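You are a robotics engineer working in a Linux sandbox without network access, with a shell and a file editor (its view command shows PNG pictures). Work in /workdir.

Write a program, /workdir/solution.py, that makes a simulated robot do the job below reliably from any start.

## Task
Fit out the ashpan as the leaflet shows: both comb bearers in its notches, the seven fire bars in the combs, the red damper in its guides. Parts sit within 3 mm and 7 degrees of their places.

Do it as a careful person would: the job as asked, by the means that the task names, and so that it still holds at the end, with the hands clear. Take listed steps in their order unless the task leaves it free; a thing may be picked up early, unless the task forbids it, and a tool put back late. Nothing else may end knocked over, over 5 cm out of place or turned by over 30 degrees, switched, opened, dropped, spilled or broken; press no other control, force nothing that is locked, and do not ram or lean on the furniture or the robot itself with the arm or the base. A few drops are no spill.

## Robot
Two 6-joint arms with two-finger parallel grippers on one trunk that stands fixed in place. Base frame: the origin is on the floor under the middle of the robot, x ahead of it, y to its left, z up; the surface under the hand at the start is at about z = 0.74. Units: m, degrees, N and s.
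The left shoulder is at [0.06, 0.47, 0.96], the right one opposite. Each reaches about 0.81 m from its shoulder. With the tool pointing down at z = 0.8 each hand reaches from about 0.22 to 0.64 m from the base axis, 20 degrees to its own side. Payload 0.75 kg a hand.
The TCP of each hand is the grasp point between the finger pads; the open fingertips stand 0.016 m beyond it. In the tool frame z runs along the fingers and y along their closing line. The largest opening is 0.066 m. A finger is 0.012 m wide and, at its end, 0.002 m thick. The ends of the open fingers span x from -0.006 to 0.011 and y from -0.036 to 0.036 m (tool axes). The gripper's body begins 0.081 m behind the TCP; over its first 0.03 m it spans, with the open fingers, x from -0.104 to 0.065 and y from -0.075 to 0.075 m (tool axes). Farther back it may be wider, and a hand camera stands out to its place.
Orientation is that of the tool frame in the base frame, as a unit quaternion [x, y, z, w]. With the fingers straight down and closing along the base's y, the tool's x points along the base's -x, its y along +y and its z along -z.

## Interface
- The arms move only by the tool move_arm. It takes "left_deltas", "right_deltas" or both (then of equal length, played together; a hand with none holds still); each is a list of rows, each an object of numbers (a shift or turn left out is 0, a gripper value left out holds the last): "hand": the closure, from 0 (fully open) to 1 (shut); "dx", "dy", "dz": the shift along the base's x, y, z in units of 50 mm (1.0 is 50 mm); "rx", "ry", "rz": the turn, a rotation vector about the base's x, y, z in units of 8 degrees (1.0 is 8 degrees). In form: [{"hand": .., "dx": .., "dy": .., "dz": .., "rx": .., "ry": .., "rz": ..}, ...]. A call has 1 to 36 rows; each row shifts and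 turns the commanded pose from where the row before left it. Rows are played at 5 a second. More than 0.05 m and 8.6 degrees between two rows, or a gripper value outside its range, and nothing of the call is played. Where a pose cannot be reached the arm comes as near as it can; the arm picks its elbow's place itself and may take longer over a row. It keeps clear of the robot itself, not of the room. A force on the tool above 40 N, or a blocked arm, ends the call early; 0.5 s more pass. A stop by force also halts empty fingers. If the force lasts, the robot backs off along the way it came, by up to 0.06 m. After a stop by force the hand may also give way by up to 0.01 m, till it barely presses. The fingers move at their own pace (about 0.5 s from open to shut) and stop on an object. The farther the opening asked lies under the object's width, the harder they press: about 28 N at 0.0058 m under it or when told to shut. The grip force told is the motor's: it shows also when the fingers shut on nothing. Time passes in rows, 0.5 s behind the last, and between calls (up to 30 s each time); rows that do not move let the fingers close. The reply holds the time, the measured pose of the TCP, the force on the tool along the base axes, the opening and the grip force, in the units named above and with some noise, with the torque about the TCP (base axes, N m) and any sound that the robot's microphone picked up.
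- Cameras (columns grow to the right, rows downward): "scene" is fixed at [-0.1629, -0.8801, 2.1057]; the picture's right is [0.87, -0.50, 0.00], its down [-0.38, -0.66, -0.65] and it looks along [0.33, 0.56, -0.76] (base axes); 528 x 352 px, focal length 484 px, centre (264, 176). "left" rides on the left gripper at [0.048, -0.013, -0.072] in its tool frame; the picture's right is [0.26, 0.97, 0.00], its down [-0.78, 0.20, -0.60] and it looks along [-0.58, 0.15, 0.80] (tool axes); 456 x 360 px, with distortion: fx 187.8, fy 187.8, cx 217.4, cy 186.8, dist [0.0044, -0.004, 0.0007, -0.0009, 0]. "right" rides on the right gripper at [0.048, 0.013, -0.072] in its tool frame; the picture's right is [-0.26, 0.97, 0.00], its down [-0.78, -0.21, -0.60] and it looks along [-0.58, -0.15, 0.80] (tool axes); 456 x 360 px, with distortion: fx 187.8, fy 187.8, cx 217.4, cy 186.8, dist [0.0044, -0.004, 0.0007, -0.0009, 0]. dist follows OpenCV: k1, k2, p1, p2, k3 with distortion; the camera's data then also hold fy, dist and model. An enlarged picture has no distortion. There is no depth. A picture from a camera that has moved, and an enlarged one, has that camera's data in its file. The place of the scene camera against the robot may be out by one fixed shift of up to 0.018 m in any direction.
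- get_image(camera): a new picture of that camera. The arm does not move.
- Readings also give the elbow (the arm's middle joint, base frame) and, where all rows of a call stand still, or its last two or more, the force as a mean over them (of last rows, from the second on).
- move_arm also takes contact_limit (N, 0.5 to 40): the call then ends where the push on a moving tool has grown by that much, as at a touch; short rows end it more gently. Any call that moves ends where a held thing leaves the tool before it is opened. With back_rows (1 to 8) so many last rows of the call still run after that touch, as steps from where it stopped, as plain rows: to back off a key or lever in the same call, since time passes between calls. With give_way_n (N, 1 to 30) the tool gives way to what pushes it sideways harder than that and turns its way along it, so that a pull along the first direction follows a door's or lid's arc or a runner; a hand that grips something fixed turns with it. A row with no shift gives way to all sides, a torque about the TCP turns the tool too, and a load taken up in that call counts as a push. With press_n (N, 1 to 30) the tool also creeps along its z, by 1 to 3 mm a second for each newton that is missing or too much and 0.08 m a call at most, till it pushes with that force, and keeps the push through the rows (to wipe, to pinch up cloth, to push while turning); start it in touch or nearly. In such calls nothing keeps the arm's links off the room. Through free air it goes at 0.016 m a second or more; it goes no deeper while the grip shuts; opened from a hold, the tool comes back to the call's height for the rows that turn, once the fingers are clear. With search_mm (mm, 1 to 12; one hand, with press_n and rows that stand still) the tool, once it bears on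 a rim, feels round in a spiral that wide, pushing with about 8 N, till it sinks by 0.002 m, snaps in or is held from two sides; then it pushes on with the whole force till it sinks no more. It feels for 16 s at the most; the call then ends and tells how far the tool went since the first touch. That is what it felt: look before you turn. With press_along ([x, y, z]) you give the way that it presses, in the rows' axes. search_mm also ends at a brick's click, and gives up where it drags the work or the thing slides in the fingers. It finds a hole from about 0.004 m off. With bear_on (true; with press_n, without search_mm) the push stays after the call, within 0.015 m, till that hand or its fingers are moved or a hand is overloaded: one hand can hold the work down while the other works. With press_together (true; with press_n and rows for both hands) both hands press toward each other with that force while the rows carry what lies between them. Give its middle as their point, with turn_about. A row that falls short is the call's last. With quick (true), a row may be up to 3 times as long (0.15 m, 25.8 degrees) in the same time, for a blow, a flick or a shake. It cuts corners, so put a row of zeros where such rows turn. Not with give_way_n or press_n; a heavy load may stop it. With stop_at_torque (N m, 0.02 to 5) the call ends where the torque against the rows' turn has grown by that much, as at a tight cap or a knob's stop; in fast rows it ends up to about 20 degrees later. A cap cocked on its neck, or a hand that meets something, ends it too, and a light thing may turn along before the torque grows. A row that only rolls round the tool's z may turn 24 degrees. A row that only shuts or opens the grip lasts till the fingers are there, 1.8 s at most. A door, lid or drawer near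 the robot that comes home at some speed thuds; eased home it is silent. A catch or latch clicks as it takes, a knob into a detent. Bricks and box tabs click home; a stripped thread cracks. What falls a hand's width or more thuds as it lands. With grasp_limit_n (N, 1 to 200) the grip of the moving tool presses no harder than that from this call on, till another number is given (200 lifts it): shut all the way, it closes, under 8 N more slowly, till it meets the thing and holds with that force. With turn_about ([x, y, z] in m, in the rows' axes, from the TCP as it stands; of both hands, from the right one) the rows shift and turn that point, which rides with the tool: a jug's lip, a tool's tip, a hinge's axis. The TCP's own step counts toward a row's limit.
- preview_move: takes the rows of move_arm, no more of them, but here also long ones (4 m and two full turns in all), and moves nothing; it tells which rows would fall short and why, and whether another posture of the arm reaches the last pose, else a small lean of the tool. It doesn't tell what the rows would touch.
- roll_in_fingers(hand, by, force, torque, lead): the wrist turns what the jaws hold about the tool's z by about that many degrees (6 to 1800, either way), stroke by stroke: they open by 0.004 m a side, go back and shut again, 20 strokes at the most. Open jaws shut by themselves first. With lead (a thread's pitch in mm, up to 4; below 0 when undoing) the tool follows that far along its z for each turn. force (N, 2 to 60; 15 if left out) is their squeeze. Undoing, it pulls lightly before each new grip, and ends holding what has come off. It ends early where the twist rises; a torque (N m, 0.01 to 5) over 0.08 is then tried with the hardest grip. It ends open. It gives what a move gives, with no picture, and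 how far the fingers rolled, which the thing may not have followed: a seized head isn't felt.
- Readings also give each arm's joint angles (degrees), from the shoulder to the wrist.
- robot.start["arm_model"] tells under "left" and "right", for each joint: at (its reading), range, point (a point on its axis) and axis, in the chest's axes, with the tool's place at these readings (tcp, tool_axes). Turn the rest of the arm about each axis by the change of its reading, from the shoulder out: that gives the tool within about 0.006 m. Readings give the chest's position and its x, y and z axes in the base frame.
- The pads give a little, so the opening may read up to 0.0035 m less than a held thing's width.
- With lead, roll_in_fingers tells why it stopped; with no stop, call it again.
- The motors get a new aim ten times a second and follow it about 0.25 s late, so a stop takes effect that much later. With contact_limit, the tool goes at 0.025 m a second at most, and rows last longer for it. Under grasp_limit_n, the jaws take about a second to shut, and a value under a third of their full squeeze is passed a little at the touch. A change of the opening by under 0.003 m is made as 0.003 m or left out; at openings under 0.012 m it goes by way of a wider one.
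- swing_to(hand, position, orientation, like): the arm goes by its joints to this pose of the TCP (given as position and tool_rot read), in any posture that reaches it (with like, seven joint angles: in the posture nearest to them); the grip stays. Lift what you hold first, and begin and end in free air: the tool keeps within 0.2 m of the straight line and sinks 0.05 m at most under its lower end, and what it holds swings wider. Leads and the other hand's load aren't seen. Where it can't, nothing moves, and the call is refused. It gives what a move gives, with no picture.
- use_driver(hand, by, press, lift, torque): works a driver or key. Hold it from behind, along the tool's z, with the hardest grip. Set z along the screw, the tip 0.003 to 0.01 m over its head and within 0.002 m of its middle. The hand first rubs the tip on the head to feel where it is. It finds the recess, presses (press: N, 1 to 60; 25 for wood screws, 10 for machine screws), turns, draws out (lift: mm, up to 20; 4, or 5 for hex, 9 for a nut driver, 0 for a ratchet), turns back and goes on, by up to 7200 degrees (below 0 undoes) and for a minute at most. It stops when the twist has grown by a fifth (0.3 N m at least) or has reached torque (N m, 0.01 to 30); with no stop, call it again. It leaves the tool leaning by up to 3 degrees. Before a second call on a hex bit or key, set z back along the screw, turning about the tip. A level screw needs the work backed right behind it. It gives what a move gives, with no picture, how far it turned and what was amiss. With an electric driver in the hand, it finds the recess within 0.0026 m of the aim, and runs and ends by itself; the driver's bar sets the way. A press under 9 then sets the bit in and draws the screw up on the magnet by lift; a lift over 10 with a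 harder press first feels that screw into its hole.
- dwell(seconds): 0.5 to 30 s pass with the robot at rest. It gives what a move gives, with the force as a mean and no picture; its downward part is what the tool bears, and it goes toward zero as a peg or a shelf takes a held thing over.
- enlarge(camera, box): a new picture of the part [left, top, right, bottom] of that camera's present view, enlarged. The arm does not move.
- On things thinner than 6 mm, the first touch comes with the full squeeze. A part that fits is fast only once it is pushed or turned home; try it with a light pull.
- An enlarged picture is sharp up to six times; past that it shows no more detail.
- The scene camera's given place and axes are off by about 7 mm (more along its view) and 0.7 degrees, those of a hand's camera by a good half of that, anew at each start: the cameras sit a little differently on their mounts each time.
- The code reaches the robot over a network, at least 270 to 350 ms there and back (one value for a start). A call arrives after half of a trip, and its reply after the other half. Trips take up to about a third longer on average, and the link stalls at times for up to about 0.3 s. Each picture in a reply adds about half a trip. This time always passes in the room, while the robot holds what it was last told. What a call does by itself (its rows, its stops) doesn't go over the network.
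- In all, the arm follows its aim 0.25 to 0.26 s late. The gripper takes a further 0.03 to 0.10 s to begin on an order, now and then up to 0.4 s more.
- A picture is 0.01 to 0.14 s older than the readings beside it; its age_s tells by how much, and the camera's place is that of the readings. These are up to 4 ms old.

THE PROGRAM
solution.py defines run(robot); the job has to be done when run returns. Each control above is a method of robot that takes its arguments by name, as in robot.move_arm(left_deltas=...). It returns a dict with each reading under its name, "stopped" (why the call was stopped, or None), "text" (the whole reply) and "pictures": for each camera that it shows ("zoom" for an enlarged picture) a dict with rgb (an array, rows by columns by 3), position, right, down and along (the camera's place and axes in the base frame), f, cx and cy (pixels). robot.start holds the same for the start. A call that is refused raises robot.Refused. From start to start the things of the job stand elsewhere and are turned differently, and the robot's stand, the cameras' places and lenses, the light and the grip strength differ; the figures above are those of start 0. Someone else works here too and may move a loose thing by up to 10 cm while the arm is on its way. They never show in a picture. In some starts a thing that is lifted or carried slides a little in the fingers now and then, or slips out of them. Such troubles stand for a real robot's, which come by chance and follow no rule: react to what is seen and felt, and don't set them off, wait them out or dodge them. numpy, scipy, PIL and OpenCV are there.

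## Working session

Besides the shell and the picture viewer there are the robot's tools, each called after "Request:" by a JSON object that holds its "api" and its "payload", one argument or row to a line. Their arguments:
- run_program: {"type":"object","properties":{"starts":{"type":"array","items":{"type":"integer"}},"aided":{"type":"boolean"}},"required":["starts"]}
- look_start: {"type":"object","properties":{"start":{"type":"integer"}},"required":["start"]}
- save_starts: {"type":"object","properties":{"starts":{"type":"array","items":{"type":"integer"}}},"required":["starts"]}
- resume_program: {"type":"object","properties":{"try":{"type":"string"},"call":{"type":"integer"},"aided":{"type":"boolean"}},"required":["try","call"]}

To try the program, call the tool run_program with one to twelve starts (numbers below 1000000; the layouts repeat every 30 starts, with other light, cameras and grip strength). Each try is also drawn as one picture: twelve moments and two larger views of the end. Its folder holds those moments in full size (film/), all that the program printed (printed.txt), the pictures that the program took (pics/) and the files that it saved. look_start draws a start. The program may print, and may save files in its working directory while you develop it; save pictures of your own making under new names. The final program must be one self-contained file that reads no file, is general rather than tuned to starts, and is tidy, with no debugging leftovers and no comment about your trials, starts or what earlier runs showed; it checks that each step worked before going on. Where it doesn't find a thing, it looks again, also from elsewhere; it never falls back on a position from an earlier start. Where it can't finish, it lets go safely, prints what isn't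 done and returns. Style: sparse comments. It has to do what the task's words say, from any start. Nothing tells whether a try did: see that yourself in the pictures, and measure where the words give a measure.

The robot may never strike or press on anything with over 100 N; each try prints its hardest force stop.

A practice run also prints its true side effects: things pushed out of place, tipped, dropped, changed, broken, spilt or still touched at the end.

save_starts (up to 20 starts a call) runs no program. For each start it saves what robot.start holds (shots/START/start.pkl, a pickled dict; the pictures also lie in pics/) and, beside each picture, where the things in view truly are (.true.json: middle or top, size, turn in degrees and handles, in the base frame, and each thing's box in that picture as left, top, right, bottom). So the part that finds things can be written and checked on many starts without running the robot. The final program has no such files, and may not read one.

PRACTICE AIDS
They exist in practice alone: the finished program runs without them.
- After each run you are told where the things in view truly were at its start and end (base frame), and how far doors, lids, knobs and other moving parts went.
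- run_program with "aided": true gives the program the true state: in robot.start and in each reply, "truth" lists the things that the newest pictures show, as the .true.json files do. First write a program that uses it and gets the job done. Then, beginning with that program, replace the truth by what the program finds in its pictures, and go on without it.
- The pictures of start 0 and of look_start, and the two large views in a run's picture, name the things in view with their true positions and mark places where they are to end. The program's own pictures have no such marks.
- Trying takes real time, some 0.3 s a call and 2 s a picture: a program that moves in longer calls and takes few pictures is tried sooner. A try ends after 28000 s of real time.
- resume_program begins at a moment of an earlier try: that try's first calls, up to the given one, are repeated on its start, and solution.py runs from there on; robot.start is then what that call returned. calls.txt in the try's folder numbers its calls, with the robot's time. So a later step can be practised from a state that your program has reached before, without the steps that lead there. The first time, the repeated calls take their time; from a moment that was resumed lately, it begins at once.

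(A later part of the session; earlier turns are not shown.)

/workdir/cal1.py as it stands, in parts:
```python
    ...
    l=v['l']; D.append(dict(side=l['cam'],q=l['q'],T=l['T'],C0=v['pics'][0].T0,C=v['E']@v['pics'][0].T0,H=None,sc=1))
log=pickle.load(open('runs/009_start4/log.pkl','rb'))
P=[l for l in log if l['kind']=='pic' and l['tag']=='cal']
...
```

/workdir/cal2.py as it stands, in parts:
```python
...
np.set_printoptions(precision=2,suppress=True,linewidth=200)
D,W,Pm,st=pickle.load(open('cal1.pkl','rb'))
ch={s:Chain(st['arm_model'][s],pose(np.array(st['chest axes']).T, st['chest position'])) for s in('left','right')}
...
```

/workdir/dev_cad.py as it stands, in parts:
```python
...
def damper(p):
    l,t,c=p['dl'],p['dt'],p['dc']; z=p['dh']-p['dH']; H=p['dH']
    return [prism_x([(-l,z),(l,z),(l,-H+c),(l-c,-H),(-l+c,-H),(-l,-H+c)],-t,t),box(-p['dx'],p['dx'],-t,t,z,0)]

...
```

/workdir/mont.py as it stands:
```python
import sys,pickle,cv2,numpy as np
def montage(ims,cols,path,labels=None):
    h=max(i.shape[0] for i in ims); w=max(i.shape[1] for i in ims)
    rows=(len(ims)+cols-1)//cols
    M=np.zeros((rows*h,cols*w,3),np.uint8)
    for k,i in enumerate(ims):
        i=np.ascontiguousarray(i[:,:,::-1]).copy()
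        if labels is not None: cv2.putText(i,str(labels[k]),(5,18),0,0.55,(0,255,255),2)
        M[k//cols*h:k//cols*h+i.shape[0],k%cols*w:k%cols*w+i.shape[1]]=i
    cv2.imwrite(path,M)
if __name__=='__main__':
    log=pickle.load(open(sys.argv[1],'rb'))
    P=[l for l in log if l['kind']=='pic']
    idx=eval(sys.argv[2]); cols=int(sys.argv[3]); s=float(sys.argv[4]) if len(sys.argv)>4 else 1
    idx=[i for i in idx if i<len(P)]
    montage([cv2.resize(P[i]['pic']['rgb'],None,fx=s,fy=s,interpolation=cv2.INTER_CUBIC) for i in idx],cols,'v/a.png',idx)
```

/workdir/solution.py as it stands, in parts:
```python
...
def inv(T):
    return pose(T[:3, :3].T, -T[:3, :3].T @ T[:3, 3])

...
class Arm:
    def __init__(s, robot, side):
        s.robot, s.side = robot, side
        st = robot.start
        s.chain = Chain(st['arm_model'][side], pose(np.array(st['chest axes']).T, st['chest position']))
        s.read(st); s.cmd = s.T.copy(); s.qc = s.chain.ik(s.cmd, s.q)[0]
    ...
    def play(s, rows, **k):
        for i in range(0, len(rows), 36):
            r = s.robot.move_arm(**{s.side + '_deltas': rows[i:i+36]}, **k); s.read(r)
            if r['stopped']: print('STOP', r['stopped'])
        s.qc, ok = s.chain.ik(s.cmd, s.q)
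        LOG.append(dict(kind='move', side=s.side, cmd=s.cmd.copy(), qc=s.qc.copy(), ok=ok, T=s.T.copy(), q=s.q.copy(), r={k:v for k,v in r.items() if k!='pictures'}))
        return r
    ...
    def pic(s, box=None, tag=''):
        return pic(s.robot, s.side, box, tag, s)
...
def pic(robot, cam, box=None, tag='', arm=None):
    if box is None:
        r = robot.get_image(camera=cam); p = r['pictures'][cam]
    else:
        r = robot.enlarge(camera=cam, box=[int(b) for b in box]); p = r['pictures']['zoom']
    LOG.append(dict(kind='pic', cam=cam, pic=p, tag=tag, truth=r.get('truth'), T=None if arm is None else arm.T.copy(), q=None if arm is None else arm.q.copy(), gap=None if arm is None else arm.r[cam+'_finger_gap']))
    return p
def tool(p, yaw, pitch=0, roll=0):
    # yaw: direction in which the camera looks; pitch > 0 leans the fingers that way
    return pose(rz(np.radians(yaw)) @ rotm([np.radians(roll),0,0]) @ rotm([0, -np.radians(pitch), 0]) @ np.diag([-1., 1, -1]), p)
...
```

View /workdir/v/a.png

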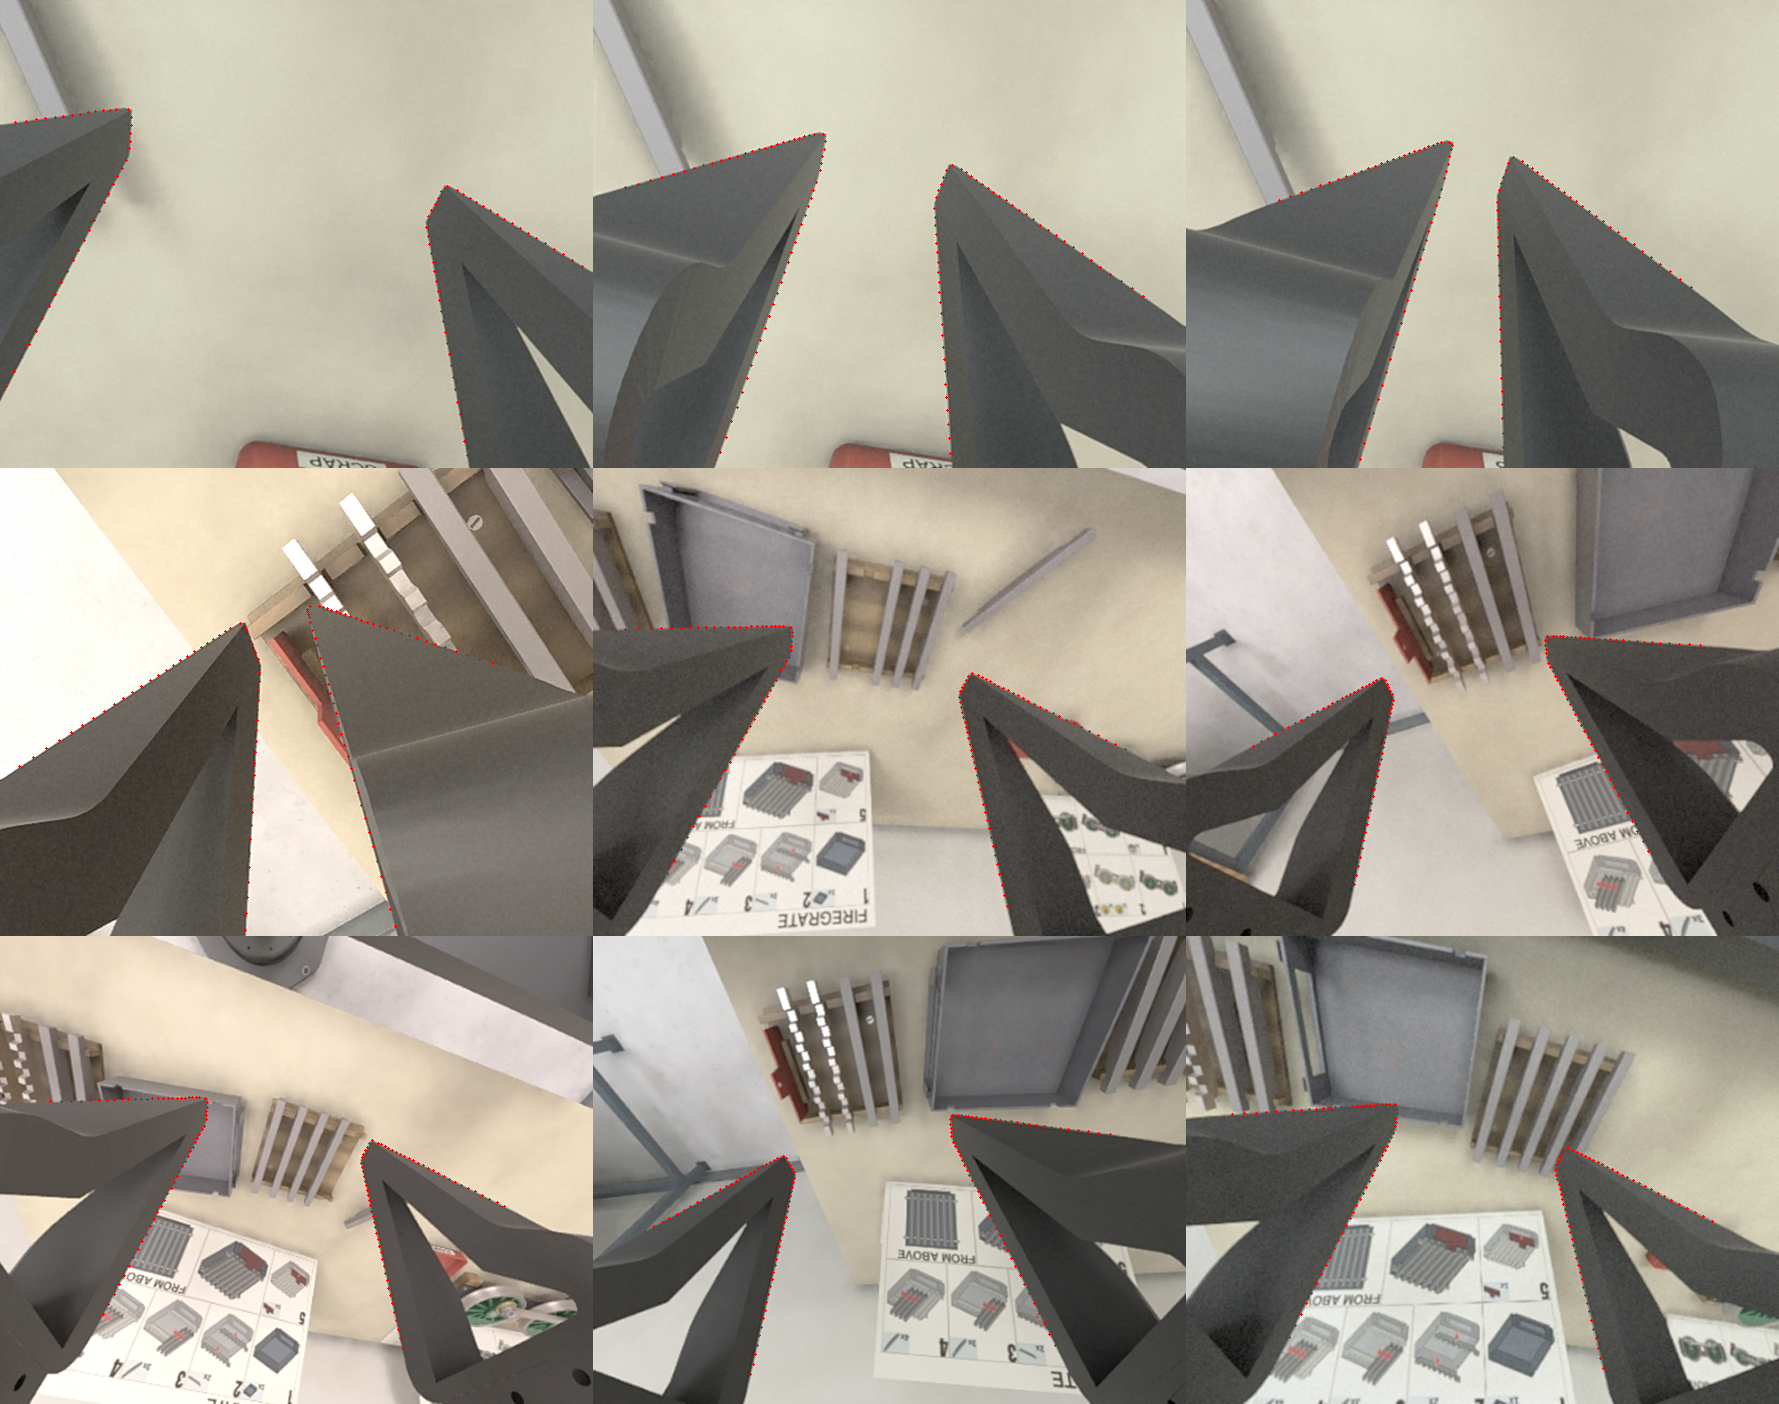

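```bash
mkdir -p /workdir/lib && cd /workdir/lib && cat > a_geom.py <<'E'
"""Fit out the ashpan: two comb bearers, seven fire bars, then the damper.

Models of the parts are matched to the edges in the hand cameras' pictures. One Kalman filter holds the
places of all things and the errors of both arms, so every look also calibrates the arm that took it.
"""
import itertools

import cv2
import numpy as np
from scipy.ndimage import maximum_filter1d
from scipy.optimize import linear_sum_assignment
from scipy.spatial import ConvexHull, cKDTree
from scipy.spatial.transform import Rotation

MM, DEG = 0.001, np.pi / 180
TABLE = 0.74
RANDOM = np.random.default_rng(0)


class Setback(Exception):
    """A step did not work; the job takes a new look and plans again."""


# ---------------------------------------------------------------- poses

def pose(shift=(0, 0, 0), turn=(0, 0, 0)):
    T = np.eye(4)
    T[:3, :3] = cv2.Rodrigues(np.array(turn, float))[0]
    T[:3, 3] = shift
    return T


def invert(T):
    out = np.eye(4)
    out[:3, :3], out[:3, 3] = T[:3, :3].T, -T[:3, :3].T @ T[:3, 3]
    return out


def apply(T, points):
    return points @ T[:3, :3].T + T[:3, 3]


def raised(T, height):
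    return pose((0, 0, height)) @ T


def step_between(A, B):
    """Shift and rotation vector, in the outer axes, that take pose A to pose B."""
    return np.r_[B[:3, 3] - A[:3, 3], Rotation.from_matrix(B[:3, :3] @ A[:3, :3].T).as_rotvec()]


def adjoint(T):
    R, out = T[:3, :3], np.zeros((6, 6))
    out[:3, :3] = out[3:, 3:] = R
    out[:3, 3:] = np.cross(T[:3, 3], R.T).T
    return out


def unit(v):
    return v / np.maximum(np.linalg.norm(v, axis=-1, keepdims=True), 1e-12)


def spread(shift, turn):
    """Standard deviations of a pose, from millimetres and degrees."""
    return np.r_[np.ones(3) * shift * MM, np.ones(3) * turn * DEG]


# ---------------------------------------------------------------- shapes, as unions of convex pieces in mm

class Shape:
    def __init__(self, pieces, spacing=2 * MM):
        self.pieces = [np.array(p, float) * MM for p in pieces]
        planes, lines = [], []
        for v in self.pieces:
            faces = ConvexHull(v).equations
            faces = faces[np.unique(faces.round(5), axis=0, return_index=True)[1]]
            on = np.abs(v @ faces[:, :3].T + faces[:, 3]) < 1e-7
            planes.append(faces)
            lines += [(v[i], v[j]) for i, j in itertools.combinations(range(len(v)), 2) if (on[i] & on[j]).sum() > 1]
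        most = max(map(len, planes))
        self.planes = np.array([np.vstack([f] + [f[:1]] * (most - len(f))) for f in planes])
        self.low, self.high = np.vstack(self.pieces).min(0), np.vstack(self.pieces).max(0)
        self.sample_edges(lines, spacing)

    def sample_edges(self, lines, spacing):
        around = (np.arange(24)[:, None] + 0.37) * np.pi / 12
        rows = []
        for k, (a, b) in enumerate(lines):
            n = max(1, round(np.linalg.norm(b - a) / spacing))
            along = unit(b - a)
            across = unit(np.cross(along, (0.3, 0.5, 0.8)))
            ring = 0.05 * MM * (np.cos(around) * across + np.sin(around) * np.cross(along, across))
            points = a + (np.arange(n)[:, None] + 0.5) / n * (b - a)
            solid = (self.distance((points[:, None] + ring).reshape(-1, 3)) < 1e-9).reshape(n, 24).sum(1)
            rows += [np.r_[p, (b - a) / n, k, s] for p, s in zip(points, solid) if s < 24 and abs(s - 12) > 1]
        rows = np.array(rows)
        rows = rows[np.sort(np.unique(rows[:, :3].round(4), axis=0, return_index=True)[1])]
        self.points, self.steps, self.line, self.convex = rows[:, :3], rows[:, 3:6], rows[:, 6], rows[:, 7] < 12
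        self.rank = np.arange(len(rows)) * 0.618034 % 1
        self.cloud = np.vstack([self.points[self.convex][::2]] + self.pieces)

    def distance(self, points):
        return (self.planes[:, :, :3] @ points.T + self.planes[:, :, 3:]).max(1).min(0)

    def cast(self, origin, rays):
        """How far along each ray the shape is met, in ray lengths."""
        out = np.full(len(rays), np.inf)
        with np.errstate(all='ignore'):
            a, b = (self.low - origin) / rays, (self.high - origin) / rays
            near = np.minimum(a, b).max(1) <= np.maximum(a, b).min(1)
            slope = self.planes[:, :, :3] @ rays[near].T
            t = -(self.planes[:, :, :3] @ origin + self.planes[:, :, 3])[:, :, None] / slope
        enter, leave = np.where(slope < 0, t, -np.inf).max(1), np.where(slope >= 0, t, np.inf).min(1)
        out[near] = np.where((enter < leave) & (enter > 0), enter, np.inf).min(0)
        return out


def clearance(first, second, limit):
    """Least distance, up to limit, between two lists of (shape, pose)."""
    for (a, A), (b, B) in itertools.product(first, second):
        centres = apply(A, (a.low + a.high) / 2) - apply(B, (b.low + b.high) / 2)
        if np.linalg.norm(centres) - (np.linalg.norm(a.high - a.low) + np.linalg.norm(b.high - b.low)) / 2 > limit:
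            continue
        for mover, solid, T in ((a, b, invert(B) @ A), (b, a, invert(A) @ B)):
            points = apply(T, mover.cloud)
            points = points[((points > solid.low - limit) & (points < solid.high + limit)).all(1)]
            if len(points):
                limit = min(limit, solid.distance(points).min())
    return limit


def box(x0, x1, y0, y1, z0, z1):
    return np.array(list(itertools.product((x0, x1), (y0, y1), (z0, z1))), float)


def slab_xz(outline, y0, y1):
    return np.array([(x, y, z) for x, z in outline for y in (y0, y1)], float)


def slab_yz(outline, x0, x1):
    return np.array([(x, y, z) for y, z in outline for x in (x0, x1)], float)


def mirrored(pieces, axis):
    return pieces + [p * np.where(np.arange(3) == axis, -1, 1) for p in pieces]


def teeth(slots, end, floor, top, narrow, wide):
    """Outlines of the teeth that stand between tapered slots."""
    feet = [-end] + [s + d for s in slots for d in (-narrow, narrow)] + [end]
    tops = [-end] + [s + d for s in slots for d in (-wide, wide)] + [end]
    return [[(feet[i], floor), (feet[i + 1], floor), (tops[i + 1], top), (tops[i], top)] for i in range(0, len(feet), 2)]


def pan_pieces():
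    side = [box(78.2, 81, -91, 91, 0, 40), box(48.2, 78.2, -91, -88.2, 12, 38.6),
            box(58, 66, -95.6, -91, 3.8, 42), box(51, 66, -98.1, -95.6, 3.8, 43.5)]
    rim = [[(69.8, 40), (91, 40), (91, 50), (71.2, 50), (69.8, 48.3)]]
    rim = mirrored([np.array(r) for r in rim], 2)[:1]
    side += mirrored([slab_yz(rim[0], 78.2, 81)], 1)
    side.append(slab_yz([(s * y, z) for y, z in ((60.2, 40), (60.2, 48.3), (58.8, 50)) for s in (-1, 1)], 78.2, 81))
    return mirrored(side, 0) + [box(-78.2, 78.2, -88.2, 88.2, 0, 3), box(-78.2, 78.2, 88.2, 91, 0, 50),
                                box(-78.2, 78.2, -91, -88.2, 0, 12), box(-78.2, 78.2, -91, -88.2, 38.6, 50),
                                box(-66, 66, -98.1, -91, 0, 3.8)]


def bar_pieces():
    outlines = [(85, 0), (85, 15)], [(60, 15), (57, 22.5), (28.5, 26.6), (3, 28)]
    return [[(a * x, b * (6 - z / 7), -z) for x, z in o for a in (-1, 1) for b in (-1, 1)] for o in outlines]


def bearer_pieces():
    back = [box(-88, 88, -4, 4, -14.5, -9), slab_xz([(-76.8, -14.5), (76.8, -14.5), (72.6, -25), (-72.6, -25)], -4, 4)]
    return back + [slab_xz(t, -4, 4) for t in teeth(range(-63, 64, 21), 88, -9, 0, 4.5, 6.9)]


def damper_pieces():
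    plate = [(s * x, z) for x, z in ((57, -24), (57, -64), (53.5, -68)) for s in (-1, 1)]
    return [slab_xz(plate, -1.5, 1.5), box(-16, 16, -1.5, 1.5, -24, 0)]


def rack_pieces():
    rail = [box(62, 70, -78, 78, 8, 22)] + [slab_yz(t, 62, 70) for t in teeth(range(-66, 67, 33), 78, 22, 28, 4.2, 6.2)]
    return mirrored(rail, 0) + [box(-76, 76, -80, 80, 0, 8)]


def finger_pieces(side):
    wedge = [(x, y, 16) for x in (-1.2, 8.6) for y in (0, 1.8)] + [(x, y, -34) for x in (-19.1, 18.7) for y in (5, 23.8)]
    return [np.array(wedge) * (1, side, 1)]


SHAPES = {'pan': Shape(pan_pieces()), 'rack': Shape(rack_pieces()), 'bar': Shape(bar_pieces()),
          'bearer': Shape(bearer_pieces()), 'damper': Shape(damper_pieces())}
FINGERS = {s: Shape(finger_pieces(s)) for s in (-1, 1)}
KNUCKLES = {s: Shape([slab_xz([(12, -26), (21, -38), (23, -50), (23, -81), (-24, -81), (-24, -48), (-16, -26)],
                              5 * s, 25 * s)], 4 * MM) for s in (-1, 1)}
PALM = Shape([box(-28, 28, -75, 75, -112, -81), box(28, 70, -25, 25, -102, -70), box(-115, -25, -25, 25, -162, -98),
              box(-30, 30, -30, 30, -225, -112)], 4 * MM)
FOREARM = Shape([box(-25, 300, -32, 32, -25, 25)], 8 * MM)
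UPPER_ARM = Shape([box(-25, 75, -35, 35, -25, 320)], 8 * MM)
TIP = np.array([3.7, 0, 16]) * MM
E
python3 - <<'E'
s=open('/workdir/lib/a_geom.py').read()
s=s.replace("""    rim = [[(69.8, 40), (91, 40), (91, 50), (71.2, 50), (69.8, 48.3)]]
    rim = mirrored([np.array(r) for r in rim], 2)[:1]
    side += mirrored([slab_yz(rim[0], 78.2, 81)], 1)
""","""    side += mirrored([slab_yz([(69.8, 40), (91, 40), (91, 50), (71.2, 50), (69.8, 48.3)], 78.2, 81)], 1)
""")
open('/workdir/lib/a_geom.py','w').write(s)
E
cat > b_belief.py <<'E'


# ---------------------------------------------------------------- what is known, and how well

class Belief:
    """Kalman filter over the errors of all frames, six values to a frame."""
    SIZE = 6 * 40

    def __init__(self):
        self.frames = []
        self.P = np.zeros((self.SIZE, self.SIZE))

    def update(self, A, S, H, found):
        """Take in a pose error `found` with prior covariance S, information H and Jacobian A."""
        PA = self.P @ A.T
        change = PA @ np.linalg.solve(S, found)
        self.P -= PA @ np.linalg.solve(np.eye(6) + H @ S, H) @ PA.T
        self.P = (self.P + self.P.T) / 2
        for frame in self.frames:
            frame.nudge(change[frame.slot])


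class Frame:
    def __init__(self, belief, parent, local, sigma):
        self.belief, self.slot = belief, slice(6 * len(belief.frames), 6 * len(belief.frames) + 6)
        belief.frames.append(self)
        self.reset(parent, local, sigma)

    def reset(self, parent, local, sigma):
        self.parent, self.local = parent, local
        self.belief.P[self.slot] = self.belief.P[:, self.slot] = 0
        self.loosen(sigma)

    def loosen(self, sigma, axes=np.eye(6)):
        self.belief.P[self.slot, self.slot] += (axes * sigma ** 2) @ axes.T

    def nudge(self, change):
        self.local = self.local @ pose(change[:3], change[3:])

    def pose(self):
        return self.parent.pose() @ self.local if self.parent else self.local

    def twists(self):
        return adjoint(self.pose())

    def jacobian(self):
        J = self.parent.jacobian() if self.parent else np.zeros((6, Belief.SIZE))
        J[:, self.slot] += self.twists()
        return J

    def against(self, other):
        """Jacobian of this frame's error against another frame, in its own axes."""
        return adjoint(invert(self.pose())) @ (self.jacobian() - (other.jacobian() if other else 0))

    def doubt(self, other):
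        A = self.against(other)
        return np.sqrt(np.diag(A @ self.belief.P @ A.T))

    def attach(self, parent):
        """Go with another parent from now on, keeping the pose and what is known about it."""
        A = np.eye(Belief.SIZE)
        A[self.slot] = self.against(parent)
        self.belief.P = A @ self.belief.P @ A.T
        self.parent, self.local = parent, invert(parent.pose()) @ self.pose() if parent else self.pose()


class Thing(Frame):
    def __init__(self, belief, kind):
        super().__init__(belief, None, np.eye(4), np.zeros(6))
        self.kind, self.shape = kind, SHAPES[kind]
        self.known = False
        self.seat = None

    def solid(self):
        return self.shape, self.pose()


# ---------------------------------------------------------------- pictures

class Picture:
    def __init__(self, data):
        self.f, self.centre = data['f'], np.array([data['cx'], data['cy']])
        rgb = data['rgb']
        if 'dist' in data:
            K = np.array([[self.f, 0, data['cx'] - 0.5], [0, data['fy'], data['cy'] - 0.5], [0, 0, 1]])
            maps = cv2.initUndistortRectifyMap(K, np.array(data['dist']), None, K, rgb.shape[1::-1], cv2.CV_32FC1)
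            rgb = cv2.remap(rgb, *maps, cv2.INTER_CUBIC, borderMode=cv2.BORDER_REPLICATE)
        self.rgb = rgb
        self.size = np.array(rgb.shape[1::-1])
        self.smooth = cv2.GaussianBlur(rgb.astype(np.float32), (0, 0), 0.7)
        self.log = cv2.GaussianBlur(np.log(rgb.astype(np.float32) + 25), (0, 0), 0.9)
        self.free = np.ones(rgb.shape[:2], bool)
        self.told = pose(data['position'], Rotation.from_matrix(
            np.array([data['right'], data['down'], data['along']]).T).as_rotvec())

    def project(self, points):
        return points[..., :2] / np.maximum(points[..., 2:], MM) * self.f + self.centre

    def shows(self, points, masked=True):
        u = self.project(points)
        ok = (points[:, 2] > 0.02) & ((u > 4) & (u < self.size - 4)).all(1)
        if masked:
            ok[ok] = self.free[u[ok, 1].astype(int), u[ok, 0].astype(int)]
        return ok

    def mask(self, solids, margin):
        """Mark as hidden what these solids, given in the camera's frame, cover."""
        cover = np.zeros(self.free.shape, np.uint8)
        for shape, T in solids:
            for piece in shape.pieces:
                v = apply(T, piece)
                cuts = [a + (b - a) * (a[2] - 5 * MM) / (a[2] - b[2])
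                        for a in v[v[:, 2] > 5 * MM] for b in v[v[:, 2] <= 5 * MM]]
                if (v[:, 2] > 5 * MM).any():
                    corners = self.project(np.vstack([v[v[:, 2] > 5 * MM]] + cuts))
                    cv2.fillConvexPoly(cover, cv2.convexHull(corners.astype(np.int32)), 1)
        self.free = cv2.dilate(cover, np.ones((2 * margin + 1,) * 2, np.uint8)) == 0

    def gradients(self, image, u, normal, reach, outward):
        """Contrast across and along each edge point, at the offsets -reach..reach along its normal."""
        across = np.arange(-reach - 1, reach + 2)[None, :, None, None] * normal[:, None, None]
        along = np.array([-1.5, 0, 1.5])[:, None] * (normal[:, ::-1] * (1, -1))[:, None, None]
        at = (u[:, None, None] + across + along - 0.5).astype(np.float32)
        values = cv2.remap(image, at.reshape(len(u), -1, 2), None, cv2.INTER_LINEAR, borderMode=cv2.BORDER_REPLICATE)
        values = values.reshape(*at.shape[:3], 3)
        rise = (values[:, 2:] - values[:, :-2]).mean(2) / 2
        if outward:
            rise = np.maximum(rise, 0)
        return np.linalg.norm(rise, axis=-1), np.linalg.norm(values[:, 1:-1, 2] - values[:, 1:-1, 0], axis=-1) / 3


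class Edges:
    """The edge points of some solids that a picture should show, kept in the axes of one frame."""

    def __init__(self, picture, seen_from, solids, others, outline=False):
        """solids are given in that frame, others in the camera's; seen_from is the frame's pose in the camera's."""
        self.picture, self.outline = picture, outline
        blockers = [(s, invert(T)) for s, T in others + [(s, seen_from @ T) for s, T in solids]]
        parts = []
        for k, (shape, T) in enumerate(solids):
            P, D = apply(seen_from @ T, shape.points), shape.steps @ (seen_from @ T)[:3, :3].T
            length = np.linalg.norm(picture.project(P + D) - picture.project(P), axis=1)
            keep = np.flatnonzero(picture.shows(P, not outline) & (shape.rank < length / 2.5))
            if outline:
                keep = keep[shape.points[keep, 2] > -22 * MM]
                side = unit(np.cross(D, P))[keep] * 0.2 * MM
                own = invert(seen_from @ T)
                hits = [np.isfinite(shape.cast(own[:3, 3], (P[keep] + s * side) @ own[:3, :3].T)) for s in (1, -1)]
                D[keep[hits[1]]] *= -1
                keep = keep[hits[0] != hits[1]]
            for blocker, B in blockers:
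                keep = keep[blocker.cast(B[:3, 3], P[keep] @ B[:3, :3].T) > 0.998]
            parts.append(np.c_[apply(T, shape.points[keep]), D[keep] @ seen_from[:3, :3], shape.line[keep] + 1000 * k,
                               shape.convex[keep]])
        rows = np.vstack(parts)
        self.points, self.along, self.convex = rows[:, :3], unit(rows[:, 3:6]), rows[:, 7] > 0
        self.line = np.unique(rows[:, 6], return_inverse=True)[1]
        self.count = len(rows)

    def linearize(self, T):
        """Pixels, normals and the Jacobian of the offsets along them by the frame's error."""
        P = apply(T, self.points)
        u = self.picture.project(P)
        tangent = unit(self.picture.project(P + self.along @ T[:3, :3].T * 1e-4) - u)
        normal = tangent[:, ::-1] * (-1, 1)
        g = np.c_[normal, -(normal * P[:, :2]).sum(1) / P[:, 2]] * (self.picture.f / P[:, 2:]) @ T[:3, :3]
        return u, normal, np.c_[g, np.cross(self.points, g)]

    def search(self, T, S):
        """The error, within the covariance S, that puts most points on edges."""
        pick = RANDOM.permutation(self.count)[:400]
        u, normal, J = (a[pick] for a in self.linearize(T))
        sigma = np.percentile(np.sqrt(((J @ S) * J).sum(1)), 90)
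        if sigma < 0.8:
            return np.zeros(6)
        reach = int(min(45, 3.5 * sigma + 3))
        across, along = self.picture.gradients(self.picture.log, u, normal, reach, self.outline)
        peaks = np.maximum(0, across ** 2 - 6 * along ** 2) / (across ** 2 + 0.03 ** 2)
        peaks *= across >= maximum_filter1d(across, 3, axis=1)
        L = np.linalg.cholesky(S)
        J = J @ L
        tries = RANDOM.normal(size=(2000, 6)) * RANDOM.uniform(0.3, 1.5, (2000, 1))
        for blur in [b for b in (6, 4, 3, 2, 1.4) if b < sigma] + [1]:
            reward = np.max([np.roll(peaks, k, 1) * np.exp(-0.5 * (k / blur) ** 2)
                             for k in range(-int(2 * blur), int(2 * blur) + 1)], 0)
            reward -= reward.mean(1, keepdims=True)
            reward[:, [0, -1]] = 0
            jitter = np.linalg.cholesky(np.linalg.inv(6 * J.T @ J / len(J) / blur ** 2 + 4 * np.eye(6)))
            for _ in range(3):
                offsets = np.clip(np.rint(tries @ J.T + reach), 0, 2 * reach).astype(int)
                merit = reward[np.arange(len(J)), offsets].mean(1) - 0.003 * (tries ** 2).sum(1)
                best = tries[np.argsort(-merit)[:40]]
                tries = np.vstack([best, np.repeat(best, 10, 0) + RANDOM.normal(size=(400, 6)) @ jitter.T])
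        return L @ tries[0]

    def match(self, u, normal, radius):
        """Offset of the nearest clear edge from each point, and its quality from 0 to 1."""
        reach = int(radius) + 2
        across, along = self.picture.gradients(self.picture.smooth, u, normal, reach, self.outline)
        before, mid, after = across[:, :-2], across[:, 1:-1], across[:, 2:]
        peak = (mid >= after) & (mid > before) & (mid > 2.5 * along[:, 1:-1]) & (mid > 2.5)
        offset = np.arange(1 - reach, reach) + 0.5 * (before - after) / np.minimum(before - 2 * mid + after, -1e-6)
        quality = peak * mid / (mid + 5) * np.maximum(0, 1 - (offset / radius) ** 2) ** 2
        best = np.arange(len(u)), quality.argmax(1)
        return np.where(quality[best] > 0, offset[best], 0), quality[best]

    def crowded(self, u, normal):
        """Points with another edge so close beside them that the two blur together."""
        a, b = cKDTree(u).query_pairs(5, output_type='ndarray').T
        apart = np.abs(((u[a] - u[b]) * normal[a]).sum(1))
        close = (np.abs((normal[a] * normal[b]).sum(1)) > 0.9) & (apart > 0.3) & (apart < 3)
        return np.isin(np.arange(len(u)), np.r_[a[close], b[close]])

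    def fit(self, T, S):
        """Returns the frame's error, the information on it and how well the picture supports it."""
        found, prior = self.search(T, S), np.linalg.inv(S)
        crowded = self.crowded(*self.linearize(T)[:2])
        for radius in (3, 2.5, 2, 1.5, 1.5):
            u, normal, J = self.linearize(T @ pose(found[:3], found[3:]))
            offset, quality = self.match(u, normal, radius)
            weight = quality * np.where(crowded, 1, 6)
            weight /= 1 + np.bincount(self.line, weight)[self.line] * np.where(crowded, 0.5, 0.15) ** 2
            H = J.T @ (J * weight[:, None])
            found = np.linalg.solve(prior + H, H @ found + J.T @ (weight * offset))
        self.quality, self.alone = quality, ~crowded
        weight = np.where(self.convex, 1, 0.2) * np.where(crowded, 0.5, 1)
        return found, H, np.average(np.minimum(1, quality / 0.4), weights=weight)
E
cat > c_arm.py <<'E'


# ---------------------------------------------------------------- arms

UPPER, OFFSET, FORE, HAND = 0.3, 0.06, 0.3, 0.2
TOOL_AXES = pose((HAND, 0, 0), (0, np.pi / 2, 0))
MOUNTS = {'left': pose((0.0481, -0.0128, -0.0717), (-0.5433, -0.4187, 1.2633)),
          'right': pose((0.0481, 0.0128, -0.0717), (-0.4479, -0.5826, 1.7585))}
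JOINT_AXES = (2, 1, 1, 0, 1, 0)
WIDEST = 0.066
MASSES = {'bar': 0.1, 'bearer': 0.1, 'damper': 0.05}


def joint_frames(q):
    """The frame of each joint and of the tool, from the shoulder."""
    shifts = (0, 0, 0), (0, 0, 0), (OFFSET, 0, UPPER), (0, 0, 0), (FORE, 0, 0), (0, 0, 0)
    frames = [np.eye(4)]
    for shift, axis, angle in zip(shifts, JOINT_AXES, q - np.array([0, 0, np.pi / 2, 0, 0, 0])):
        frames.append(frames[-1] @ pose(shift, np.eye(3)[axis] * angle))
    return frames[1:] + [frames[-1] @ TOOL_AXES]


def joint_twists(frames, about):
    axes = np.array([F[:3, k] for F, k in zip(frames, JOINT_AXES)])
    return np.vstack([np.cross(axes, about - np.array([F[:3, 3] for F in frames[:6]])).T, axes.T])


def joint_angles(T):
    """Angles that put the tool at T from the shoulder, elbow up; out of reach the arm is straight."""
    W = T @ invert(TOOL_AXES)
    x, y, z = W[:3, 3]
    upper, crank = np.hypot(UPPER, OFFSET), np.arctan2(OFFSET, UPPER)
    bend = np.arccos(np.clip((x * x + y * y + z * z - upper ** 2 - FORE ** 2) / (2 * upper * FORE), -1, 1))
    lift = np.arctan2(np.hypot(x, y), z) - np.arctan2(FORE * np.sin(bend), upper + FORE * np.cos(bend))
    swing = np.arctan2(y, x)
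    M = (pose(turn=(0, np.pi / 2 - lift - bend, 0)) @ pose(turn=(0, 0, -swing)) @ W)[:3, :3]
    return np.array([swing, lift - crank, bend + crank, np.arctan2(M[1, 0], -M[2, 0]),
                     np.arccos(np.clip(M[0, 0], -1, 1)), np.arctan2(M[0, 1], M[0, 2])])


class Joints(Frame):
    """The chain from shoulder to tool; its six errors are the offsets of the joint readings."""

    def __init__(self, belief, parent):
        super().__init__(belief, parent, None, np.array([0.7, 1, 1, 2, 2.5, 2.5]) * DEG)
        self.q, self.offset = np.zeros(6), np.zeros(6)

    def nudge(self, change):
        self.offset = self.offset + change

    def frames(self, q):
        base = self.parent.pose()
        return [base @ F for F in joint_frames(q + self.offset)]

    def pose(self):
        return self.frames(self.q)[-1]

    def twists(self):
        return joint_twists(self.frames(self.q), np.zeros(3))


class Lag:
    """Learns how far each joint stays behind its command, through weight and friction."""
    BAND = np.array([0.4, 0.8, 0.42, 0.25, 0.3, 0.3]) * DEG
    GIVE = np.array([0, -0.115, -0.12, -0.8, -0.8, 0]) * DEG
    CREEP_TIME = 12

    def __init__(self):
        self.gain = np.c_[np.zeros(6), self.GIVE, self.BAND]
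        self.P = np.array([np.diag(s ** 2) for s in np.c_[0.3 * self.BAND, 0.2 * self.GIVE, 0.25 * self.BAND]])

    @staticmethod
    def terms(q, way, load):
        frames = joint_frames(q)
        masses = ((2, 0.93, apply(frames[1], np.array([0.02, 0, 0.2]))), (3, 0.8, apply(frames[2], np.array([0.15, 0, 0]))),
                  (6, 1.15, apply(frames[6], np.array([-0.008, 0, -0.125]))), (6, load, frames[6][:3, 3]))
        torque = sum(-9.81 * m * joint_twists(frames, at)[2] * (np.arange(6) < n) for n, m, at in masses)
        return np.c_[np.ones(6), torque, way]

    def way(self, speed):
        return np.clip(speed * self.CREEP_TIME / self.BAND, -1, 1)

    def command(self, q, way, load):
        return q + (self.gain * self.terms(q, way, load)).sum(1)

    def learn(self, goal, reached, way, load, travel):
        terms = self.terms(goal, way, load)
        for j in range(6):
            drift = self.BAND[j] * min(0.12, 0.03 + travel)
            self.P[j] += np.diag([drift, 0, drift / 2]) ** 2
            if abs(way[j]) > 0.9:
                pull = self.P[j] @ terms[j]
                K = pull / (terms[j] @ pull + (0.06 * self.BAND[j]) ** 2)
                self.gain[j] += K * np.clip(goal[j] - reached[j], -self.BAND[j], self.BAND[j])
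                self.P[j] -= np.outer(K, pull)


class Arm:
    LOW = np.array([-100, -60, 27, -120, 15, -168]) * DEG
    HIGH = np.array([100, 66, 165, 120, 120, 168]) * DEG

    def __init__(self, belief, start, side):
        self.side, self.sign = side, 1 if side == 'left' else -1
        self.mirror = np.array([-self.sign, 1, 1, -self.sign, 1, -self.sign])
        self.shoulder = pose(np.add(start['arm_model'][side]['point'][1], start['chest position']))
        self.joints = Joints(belief, Frame(belief, None, self.shoulder, spread(8, 0.3)))
        self.tool = Frame(belief, self.joints, np.eye(4), spread((0.5, 0.5, 1), 0.1))
        self.camera = Frame(belief, self.tool, MOUNTS[side], spread(4, 0.4))
        self.lag, self.bias = Lag(), np.zeros(3)
        self.commanded = self.held = None
        self.read(start)

    def read(self, reply):
        """Joint angles from all readings together, which is finer than any one of them."""
        q = np.delete(reply[self.side + '_joint angles'], 2) * self.mirror * DEG
        told = pose(reply[self.side + '_position'] - self.bias, Rotation.from_quat(reply[self.side + '_tool_rot']).as_rotvec())
        told, frames = invert(self.shoulder) @ told, joint_frames(q)
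        J = joint_twists(frames, frames[-1][:3, 3]) / spread(0.15, 0.07)[:, None]
        miss = step_between(frames[-1], told) / spread(0.15, 0.07)
        self.joints.q = q + np.linalg.solve(J.T @ J + np.eye(6) / (0.05 * DEG) ** 2, J.T @ miss)
        self.gap = reply[self.side + '_finger_gap']

    def read_picture(self, picture):
        told = invert(self.shoulder) @ picture.told @ invert(MOUNTS[self.side])
        self.bias += 0.2 * np.clip(self.nominal(self.joints.q)[:3, 3] - (self.shoulder @ told)[:3, 3], -MM / 2, MM / 2)
        self.joints.q = joint_angles(told)

    def nominal(self, q):
        return self.shoulder @ joint_frames(q)[-1]

    def pose_at(self, q):
        return self.joints.frames(q)[-1] @ self.tool.local

    def solve(self, T):
        return joint_angles(invert(self.joints.parent.local) @ T @ invert(self.tool.local)) - self.joints.offset

    def allows(self, q, margin=0):
        stretch = q[2] + self.joints.offset[2] > self.LOW[2] + margin
        return stretch and (q > self.LOW + margin - (0, 0, 1, 0, 0, 0)).all() and (q < self.HIGH - margin).all()

    def load(self):
        return MASSES[self.held.kind] if self.held else 0

    def solids(self, q=None, gap=None):
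        frames = self.joints.frames(self.joints.q if q is None else q)
        hand = hand_solids(frames[-1] @ self.tool.local, self.gap if gap is None else gap)
        return hand + [(FOREARM, frames[3]), (UPPER_ARM, frames[1])]

    def rows_to(self, q):
        goal = self.nominal(q)
        step = step_between(self.commanded, goal) / spread(50, 8)
        n = int(max(np.linalg.norm(step[:3]) / 0.98, np.linalg.norm(step[3:]) / 1.05)) + 1
        self.commanded = goal
        return [dict(zip(('dx', 'dy', 'dz', 'rx', 'ry', 'rz'), map(float, step / n)))] * n

    def rows(self, path, pace):
        """Rows along a path of joint angles, eased in and out, that push each joint through its friction."""
        path = np.array([self.joints.q] + list(path))
        poses = [self.nominal(q) for q in path]
        steps = np.array([step_between(A, B) for A, B in zip(poses, poses[1:])])
        cost = np.maximum(np.linalg.norm(steps[:, :3], axis=1) / pace,
                          np.linalg.norm(steps[:, 3:], axis=1) / min(7.5 * DEG, 6 * pace))
        arc = np.r_[0, np.cumsum(cost + 1e-9)]
        count = int(arc[-1]) + 3
        speed = np.minimum(1, np.minimum(np.arange(1, count + 1) / 2, (np.arange(count, 0, -1) - 0.4) / 2.6))
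        marks = np.cumsum(speed) / speed.sum() * arc[-1]
        stops = np.array([np.interp(marks, arc, joint) for joint in path.T]).T
        rows = []
        for before, q in zip(np.vstack([path[:1], stops]), stops):
            way = self.lag.way((q - before) * 5)
            rows += self.rows_to(self.lag.command(q, way, self.load()))
        self.aim = stops[-1], way, np.abs(path[-1] - path[0]).max()
        return rows + [{}, {}] + self.rows_to(self.lag.command(stops[-1], np.zeros(6), self.load()))


def hand_solids(T, gap):
    return [(part[s], T @ pose((0, s * gap / 2, 0))) for part in (FINGERS, KNUCKLES) for s in (-1, 1)] + [(PALM, T)]
E
cat > d_rig.py <<'E'


# ---------------------------------------------------------------- the robot as a whole

class Rig:
    """Moves the arms and keeps the belief in line with the pictures."""
    SLACK = np.diag(spread(0.15, 0.1) ** 2)

    def __init__(self, robot):
        self.robot, self.belief = robot, Belief()
        self.arms = [Arm(self.belief, robot.start, side) for side in ('left', 'right')]
        self.things = []

    def other(self, arm):
        return self.arms[arm is self.arms[0]]

    def read(self, reply):
        for arm in self.arms:
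            arm.read(reply)
        return reply

    def take_command(self, arm):
        """Rows count from the last command, so give one outright at the start and after a stop."""
        q = arm.lag.command(arm.joints.q, np.zeros(6), arm.load())
        T = arm.nominal(q)
        self.read(self.robot.swing_to(hand=arm.side, position=T[:3, 3].tolist(),
                                      orientation=Rotation.from_matrix(T[:3, :3]).as_quat().tolist(),
                                      like=np.insert(q * arm.mirror / DEG, 2, 0).tolist()))
        arm.commanded = T

    def play(self, rows):
        count = max(map(len, rows.values()))
        for i in range(0, count, 36):
            deltas = {arm.side + '_deltas': (r + [{}] * count)[i:min(i + 36, count)] for arm, r in rows.items()}
            stopped = self.read(self.robot.move_arm(**deltas))['stopped']
            if stopped:
                for arm in rows:
                    arm.commanded = None
                raise Setback(f'a move was stopped: {stopped}')

    def follow(self, paths, pace=0.035, free=True):
        for arm in paths:
            if arm.commanded is None:
                self.take_command(arm)
        self.play({arm: arm.rows(path, pace) for arm, path in paths.items()})
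        for arm in paths:
            goal, way, travel = arm.aim
            arm.joints.loosen(np.full(6, 0.04 * DEG * np.sqrt(travel)))
            if free:
                arm.lag.learn(goal, arm.joints.q, way, arm.load(), travel)

    def set_gap(self, arm, gap):
        self.play({arm: [{'hand': float(np.clip(1 - gap / WIDEST, 0, 1))}]})

    def snap(self, arm):
        picture = Picture(self.robot.get_image(camera=arm.side)['pictures'][arm.side])
        arm.read_picture(picture)
        picture.arm, picture.q = arm, arm.joints.q
        self.measure_fingers(picture, arm)
        own, view = arm.solids(), invert(arm.camera.pose())
        picture.mask([(s, view @ T) for s, T in own[:4] + own[5:] + self.other(arm).solids()], 4)
        return picture

    def measure_fingers(self, picture, arm):
        if arm.held is None and arm.gap > 0.02:
            seen = invert(arm.camera.local)
            edges = Edges(picture, seen, hand_solids(np.eye(4), arm.gap)[:2], [], outline=True)
            self.measure(arm.tool, arm.camera, edges, 0.6)

    def edges(self, picture, thing, members=()):
        view, T = invert(picture.arm.camera.pose()), thing.pose()
        others = [(t.shape, view @ t.pose()) for t in self.things if t.known and t is not thing and t not in members]
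        return Edges(picture, view @ T, [(thing.shape, np.eye(4))] + [(m.shape, invert(T) @ m.pose()) for m in members], others)

    def measure(self, frame, camera, edges, enough):
        """Fit the frame to the picture and take the result in if it has enough support."""
        A = frame.against(camera)
        S = A @ self.belief.P @ A.T + self.SLACK
        found, H, support = edges.fit(invert(camera.pose()) @ frame.pose(), S)
        self.last = support, found @ np.linalg.solve(S, found), edges.count
        if support >= enough:
            self.belief.update(A, S, H, found)
        return support
E
cd /workdir && cat > mk.sh <<'E'
#!/bin/bash
# mk.sh [extra files] : builds sol.py (library only) and solution.py
cd /workdir; cat lib/[a-z]_*.py > sol.py; cat sol.py "$@" > solution.py
E
chmod +x mk.sh && ./mk.sh && cat > t_ekf.py <<'E'
import time; t0=time.time()
from sol import *
import pickle
from mont import montage
np.set_printoptions(precision=2,suppress=True,linewidth=200)
print('import',time.time()-t0,{k:len(s.points) for k,s in SHAPES.items()})
D,W,Pm,st=pickle.load(open('cal1.pkl','rb'))
class R: start=st
rig=Rig(R)
for k,T in W:
    t=Thing(rig.belief,{'comb':'bearer'}.get(k,k)); t.reset(None,T,spread(.3,.2)); t.known=True; rig.things.append(t)
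rig.things.sort(key=lambda t:{'pan':0,'rack':1}.get(t.kind,2))
rig.arms[0].joints.q=np.array([0,-10,113,0,77,0])*DEG
P=[l for l in pickle.load(open('runs/009_start4/log.pkl','rb')) if l['kind']=='pic' and l['tag']=='cal']
a=rig.arms[1]; ims=[]
def draw(pic,rig):
    im=cv2.resize((pic.rgb*np.where(pic.free,1,.6)[:,:,None]).astype(np.uint8),None,fx=1.3,fy=1.3,interpolation=cv2.INTER_CUBIC)
    for t in rig.things:
        e=rig.edges(pic,t)
        for u in pic.project(apply(invert(pic.arm.camera.pose())@t.pose(),e.points))*1.3: im[int(u[1]),int(u[0])]=(0,255,0)
    return im
for l in P:
    R.get_image=lambda camera:dict(pictures={camera:l['pic']})
    t0=time.time(); pic=rig.snap(a); s='F%.2f '%rig.last[0]; C0=a.camera.pose()
    for t in rig.things:
        e=rig.edges(pic,t)
        if e.count>25: rig.measure(t,a.camera,e,.4); s+='%s %.2f/%.0f/%d '%(t.kind[:3],*rig.last)
    print(step_between(C0,a.camera.pose())/spread(1,1),'%.1fs'%(time.time()-t0),s); ims.append(draw(pic,rig))
print(a.joints.offset/DEG,[step_between(np.eye(4),invert(n)@f.local)/spread(1,1) for f,n in((a.camera,MOUNTS['right']),(a.tool,np.eye(4)),(a.joints.parent,a.shoulder))])
montage(ims[:6],3,'v/a.png')
E
python3 t_ekf.py
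```

```text
import 0.7712917327880859 {'pan': 2312, 'rack': 1616, 'bar': 418, 'bearer': 654, 'damper': 380}
[-5.69  4.24  1.25  1.8  -1.82 -0.67] 0.1s F0.76 pan 0.82/3/364 rac 0.66/3/385 bea 0.75/9/382 bea 0.62/4/361 bar 0.85/1/179 bar 0.87/1/232 dam 0.82/1/176 
[ 1.23 -0.95 -1.24 -0.24  0.38 -0.43] 0.1s F0.89 pan 0.72/3/332 rac 0.71/10/355 bea 0.60/3/318 bea 0.69/1/314 bar 0.93/2/184 bar 0.93/1/146 dam 0.63/6/90 
[-1.68  0.15 -1.47  0.15 -0.14  0.01] 0.1s F0.81 pan 0.77/5/827 rac 0.38/2/58 rac 0.50/9/247 bea 0.72/5/429 bar 0.91/1/135 bar 0.93/1/172 bar 0.75/3/265 
[ 0.17 -0.37  0.22  0.18 -0.1   0.04] 0.1s F0.87 pan 0.88/5/728 rac 0.73/11/226 rac 0.56/8/84 bea 0.74/5/114 bea 0.57/1/87 bar 0.90/1/123 bar 0.81/1/79 bar 0.85/1/69 
[-0.86 -0.44  0.02 -0.19 -0.08 -0.05] 0.1s F0.58 pan 0.79/33/685 rac 0.56/5/167 bea 0.82/2/94 bar 1.00/0/36 bar 0.95/3/85 bar 0.97/6/130 bar 0.90/2/140 bar 0.91/1/116 
[-0.16 -0.14 -0.02  0.   -0.01 -0.01] 0.1s F0.79 pan 0.78/2/511 rac 0.56/3/345 bea 0.71/1/238 bea 0.66/1/149 bar 0.90/0/249 bar 0.89/1/223 dam 0.58/0/28 
[-0.06 -0.14  0.09  0.   -0.05 -0.01] 0.1s F0.89 pan 0.86/5/553 rac 0.57/1/217 bar 0.90/1/101 bar 0.85/0/104 bar 0.82/1/145 bar 0.90/0/118 bar 0.95/1/130 
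[-0.04  0.02  0.01  0.02 -0.   -0.  ] 0.1s F0.84 rac 0.62/2/257 bea 0.69/1/380 bea 0.70/1/324 bar 0.93/0/78 bar 0.92/0/179 dam 0.52/1/92 
[ 0.22  0.03 -0.05  0.    0.01  0.01] 0.1s F0.82 pan 0.75/2/580 rac 0.65/12/327 bea 0.72/5/295 bea 0.73/6/403 bar 0.96/2/180 bar 0.94/0/126 dam 0.86/7/181 
[ 0.09 -0.03  0.01 -0.01  0.03 -0.  ] 0.1s F0.89 pan 0.67/2/538 rac 0.60/5/370 bea 0.59/4/335 bea 0.88/3/233 bar 0.90/1/215 bar 0.73/0/234 
[-0.03 -0.01 -0.03 -0.   -0.01 -0.  ] 0.1s F0.99 pan 0.81/0/403 rac 0.42/1/221 bar 0.94/1/95 bar 0.83/0/105 bar 0.82/0/138 bar 0.92/1/95 bar 0.85/0/111 
[ 0.06 -0.02  0.02  0.01  0.   -0.  ] 0.1s F0.83 pan 0.77/1/451 rac 0.51/2/110 bar 0.90/0/50 bar 0.98/0/49 bar 0.85/0/64 bar 0.76/0/95 bar 0.84/0/90 
[-0.09  0.07 -0.07 -0.02 -0.01  0.  ] 0.1s F0.92 pan 0.79/0/609 rac 0.90/3/54 rac 0.43/1/277 bea 0.50/1/194 bea 0.59/1/188 bar 0.82/0/139 bar 0.84/1/137 dam 0.73/0/93 
[0.05 0.07 0.01 0.01 0.01 0.01] 0.1s F0.50 pan 0.71/2/634 rac 0.61/0/29 rac 0.67/4/105 bar 0.53/0/61 bar 0.93/1/190 bar 0.95/1/107 
[-0.   -0.01 -0.04  0.    0.    0.  ] 0.1s F0.63 pan 0.77/12/756 rac 0.27/0/54 bea 0.49/2/135 bea 0.52/0/116 bar 0.84/0/89 bar 0.90/0/75 dam 0.72/0/57 
[-0.01 -0.09  0.04  0.01  0.   -0.01] 0.1s F0.88 pan 0.77/1/389 rac 0.43/1/183 bea 0.61/1/74 bea 0.63/2/175 bar 0.78/0/30 dam 0.53/1/156 
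[-0.13 -0.01  0.02 -0.   -0.03  0.01] 0.1s F0.73 pan 0.86/0/896 rac 0.63/10/174 rac 0.38/10/159 bar 1.00/1/27 bar 0.96/0/75 bar 0.90/3/142 bar 0.92/1/128 bar 0.88/1/146 bar 0.90/1/100 
[ 0.03 -0.01  0.02  0.01  0.01  0.  ] 0.1s F0.89 pan 0.75/5/783 rac 0.72/8/190 rac 0.41/7/81 bea 0.65/0/155 bea 0.52/0/120 bar 0.94/7/151 bar 0.91/0/98 bar 0.91/1/80 dam 0.74/0/71 
[-0.   -0.   -0.01  0.01 -0.01  0.  ] 0.1s F0.82 pan 0.85/2/617 rac 0.36/1/231 bea 0.73/1/218 bea 0.73/1/111 bar 0.78/1/34 bar 0.87/0/179 bar 0.94/1/156 
[-0.01  0.06  0.02 -0.01  0.    0.  ] 0.1s F0.99 pan 0.75/2/748 rac 0.48/0/40 rac 0.74/55/282 bea 0.77/3/237 bea 0.82/2/220 bar 0.79/3/55 bar 0.96/3/118 bar 0.92/5/147 dam 0.95/0/38 
[-0.02 -0.02  0.    0.   -0.    0.  ] 0.1s F0.93 pan 0.80/1/380 rac 0.66/3/154 bar 0.95/0/94 bar 0.96/0/92 bar 0.81/0/114 bar 0.87/0/114 bar 0.86/0/94 
[-0.05 -0.06  0.04 -0.   -0.01 -0.  ] 0.1s F0.87 pan 0.76/1/490 rac 0.47/4/199 rac 0.65/5/324 bea 0.69/4/288 bea 0.79/3/77 bar 1.00/1/68 bar 0.95/0/87 bar 0.83/1/140 bar 0.84/1/146 bar 0.87/4/153 bar 0.90/2/190 
[-0.07  0.15 -0.26 -0.28 -2.31  1.44] [array([ 2.27, -1.39,  3.64,  0.83, -0.33,  0.33]), array([-0.47, -0.06,  1.11, -0.06,  0.07, -0.  ]), array([-9.98,  0.55,  1.73, -0.12,  0.01, -0.01])]
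```

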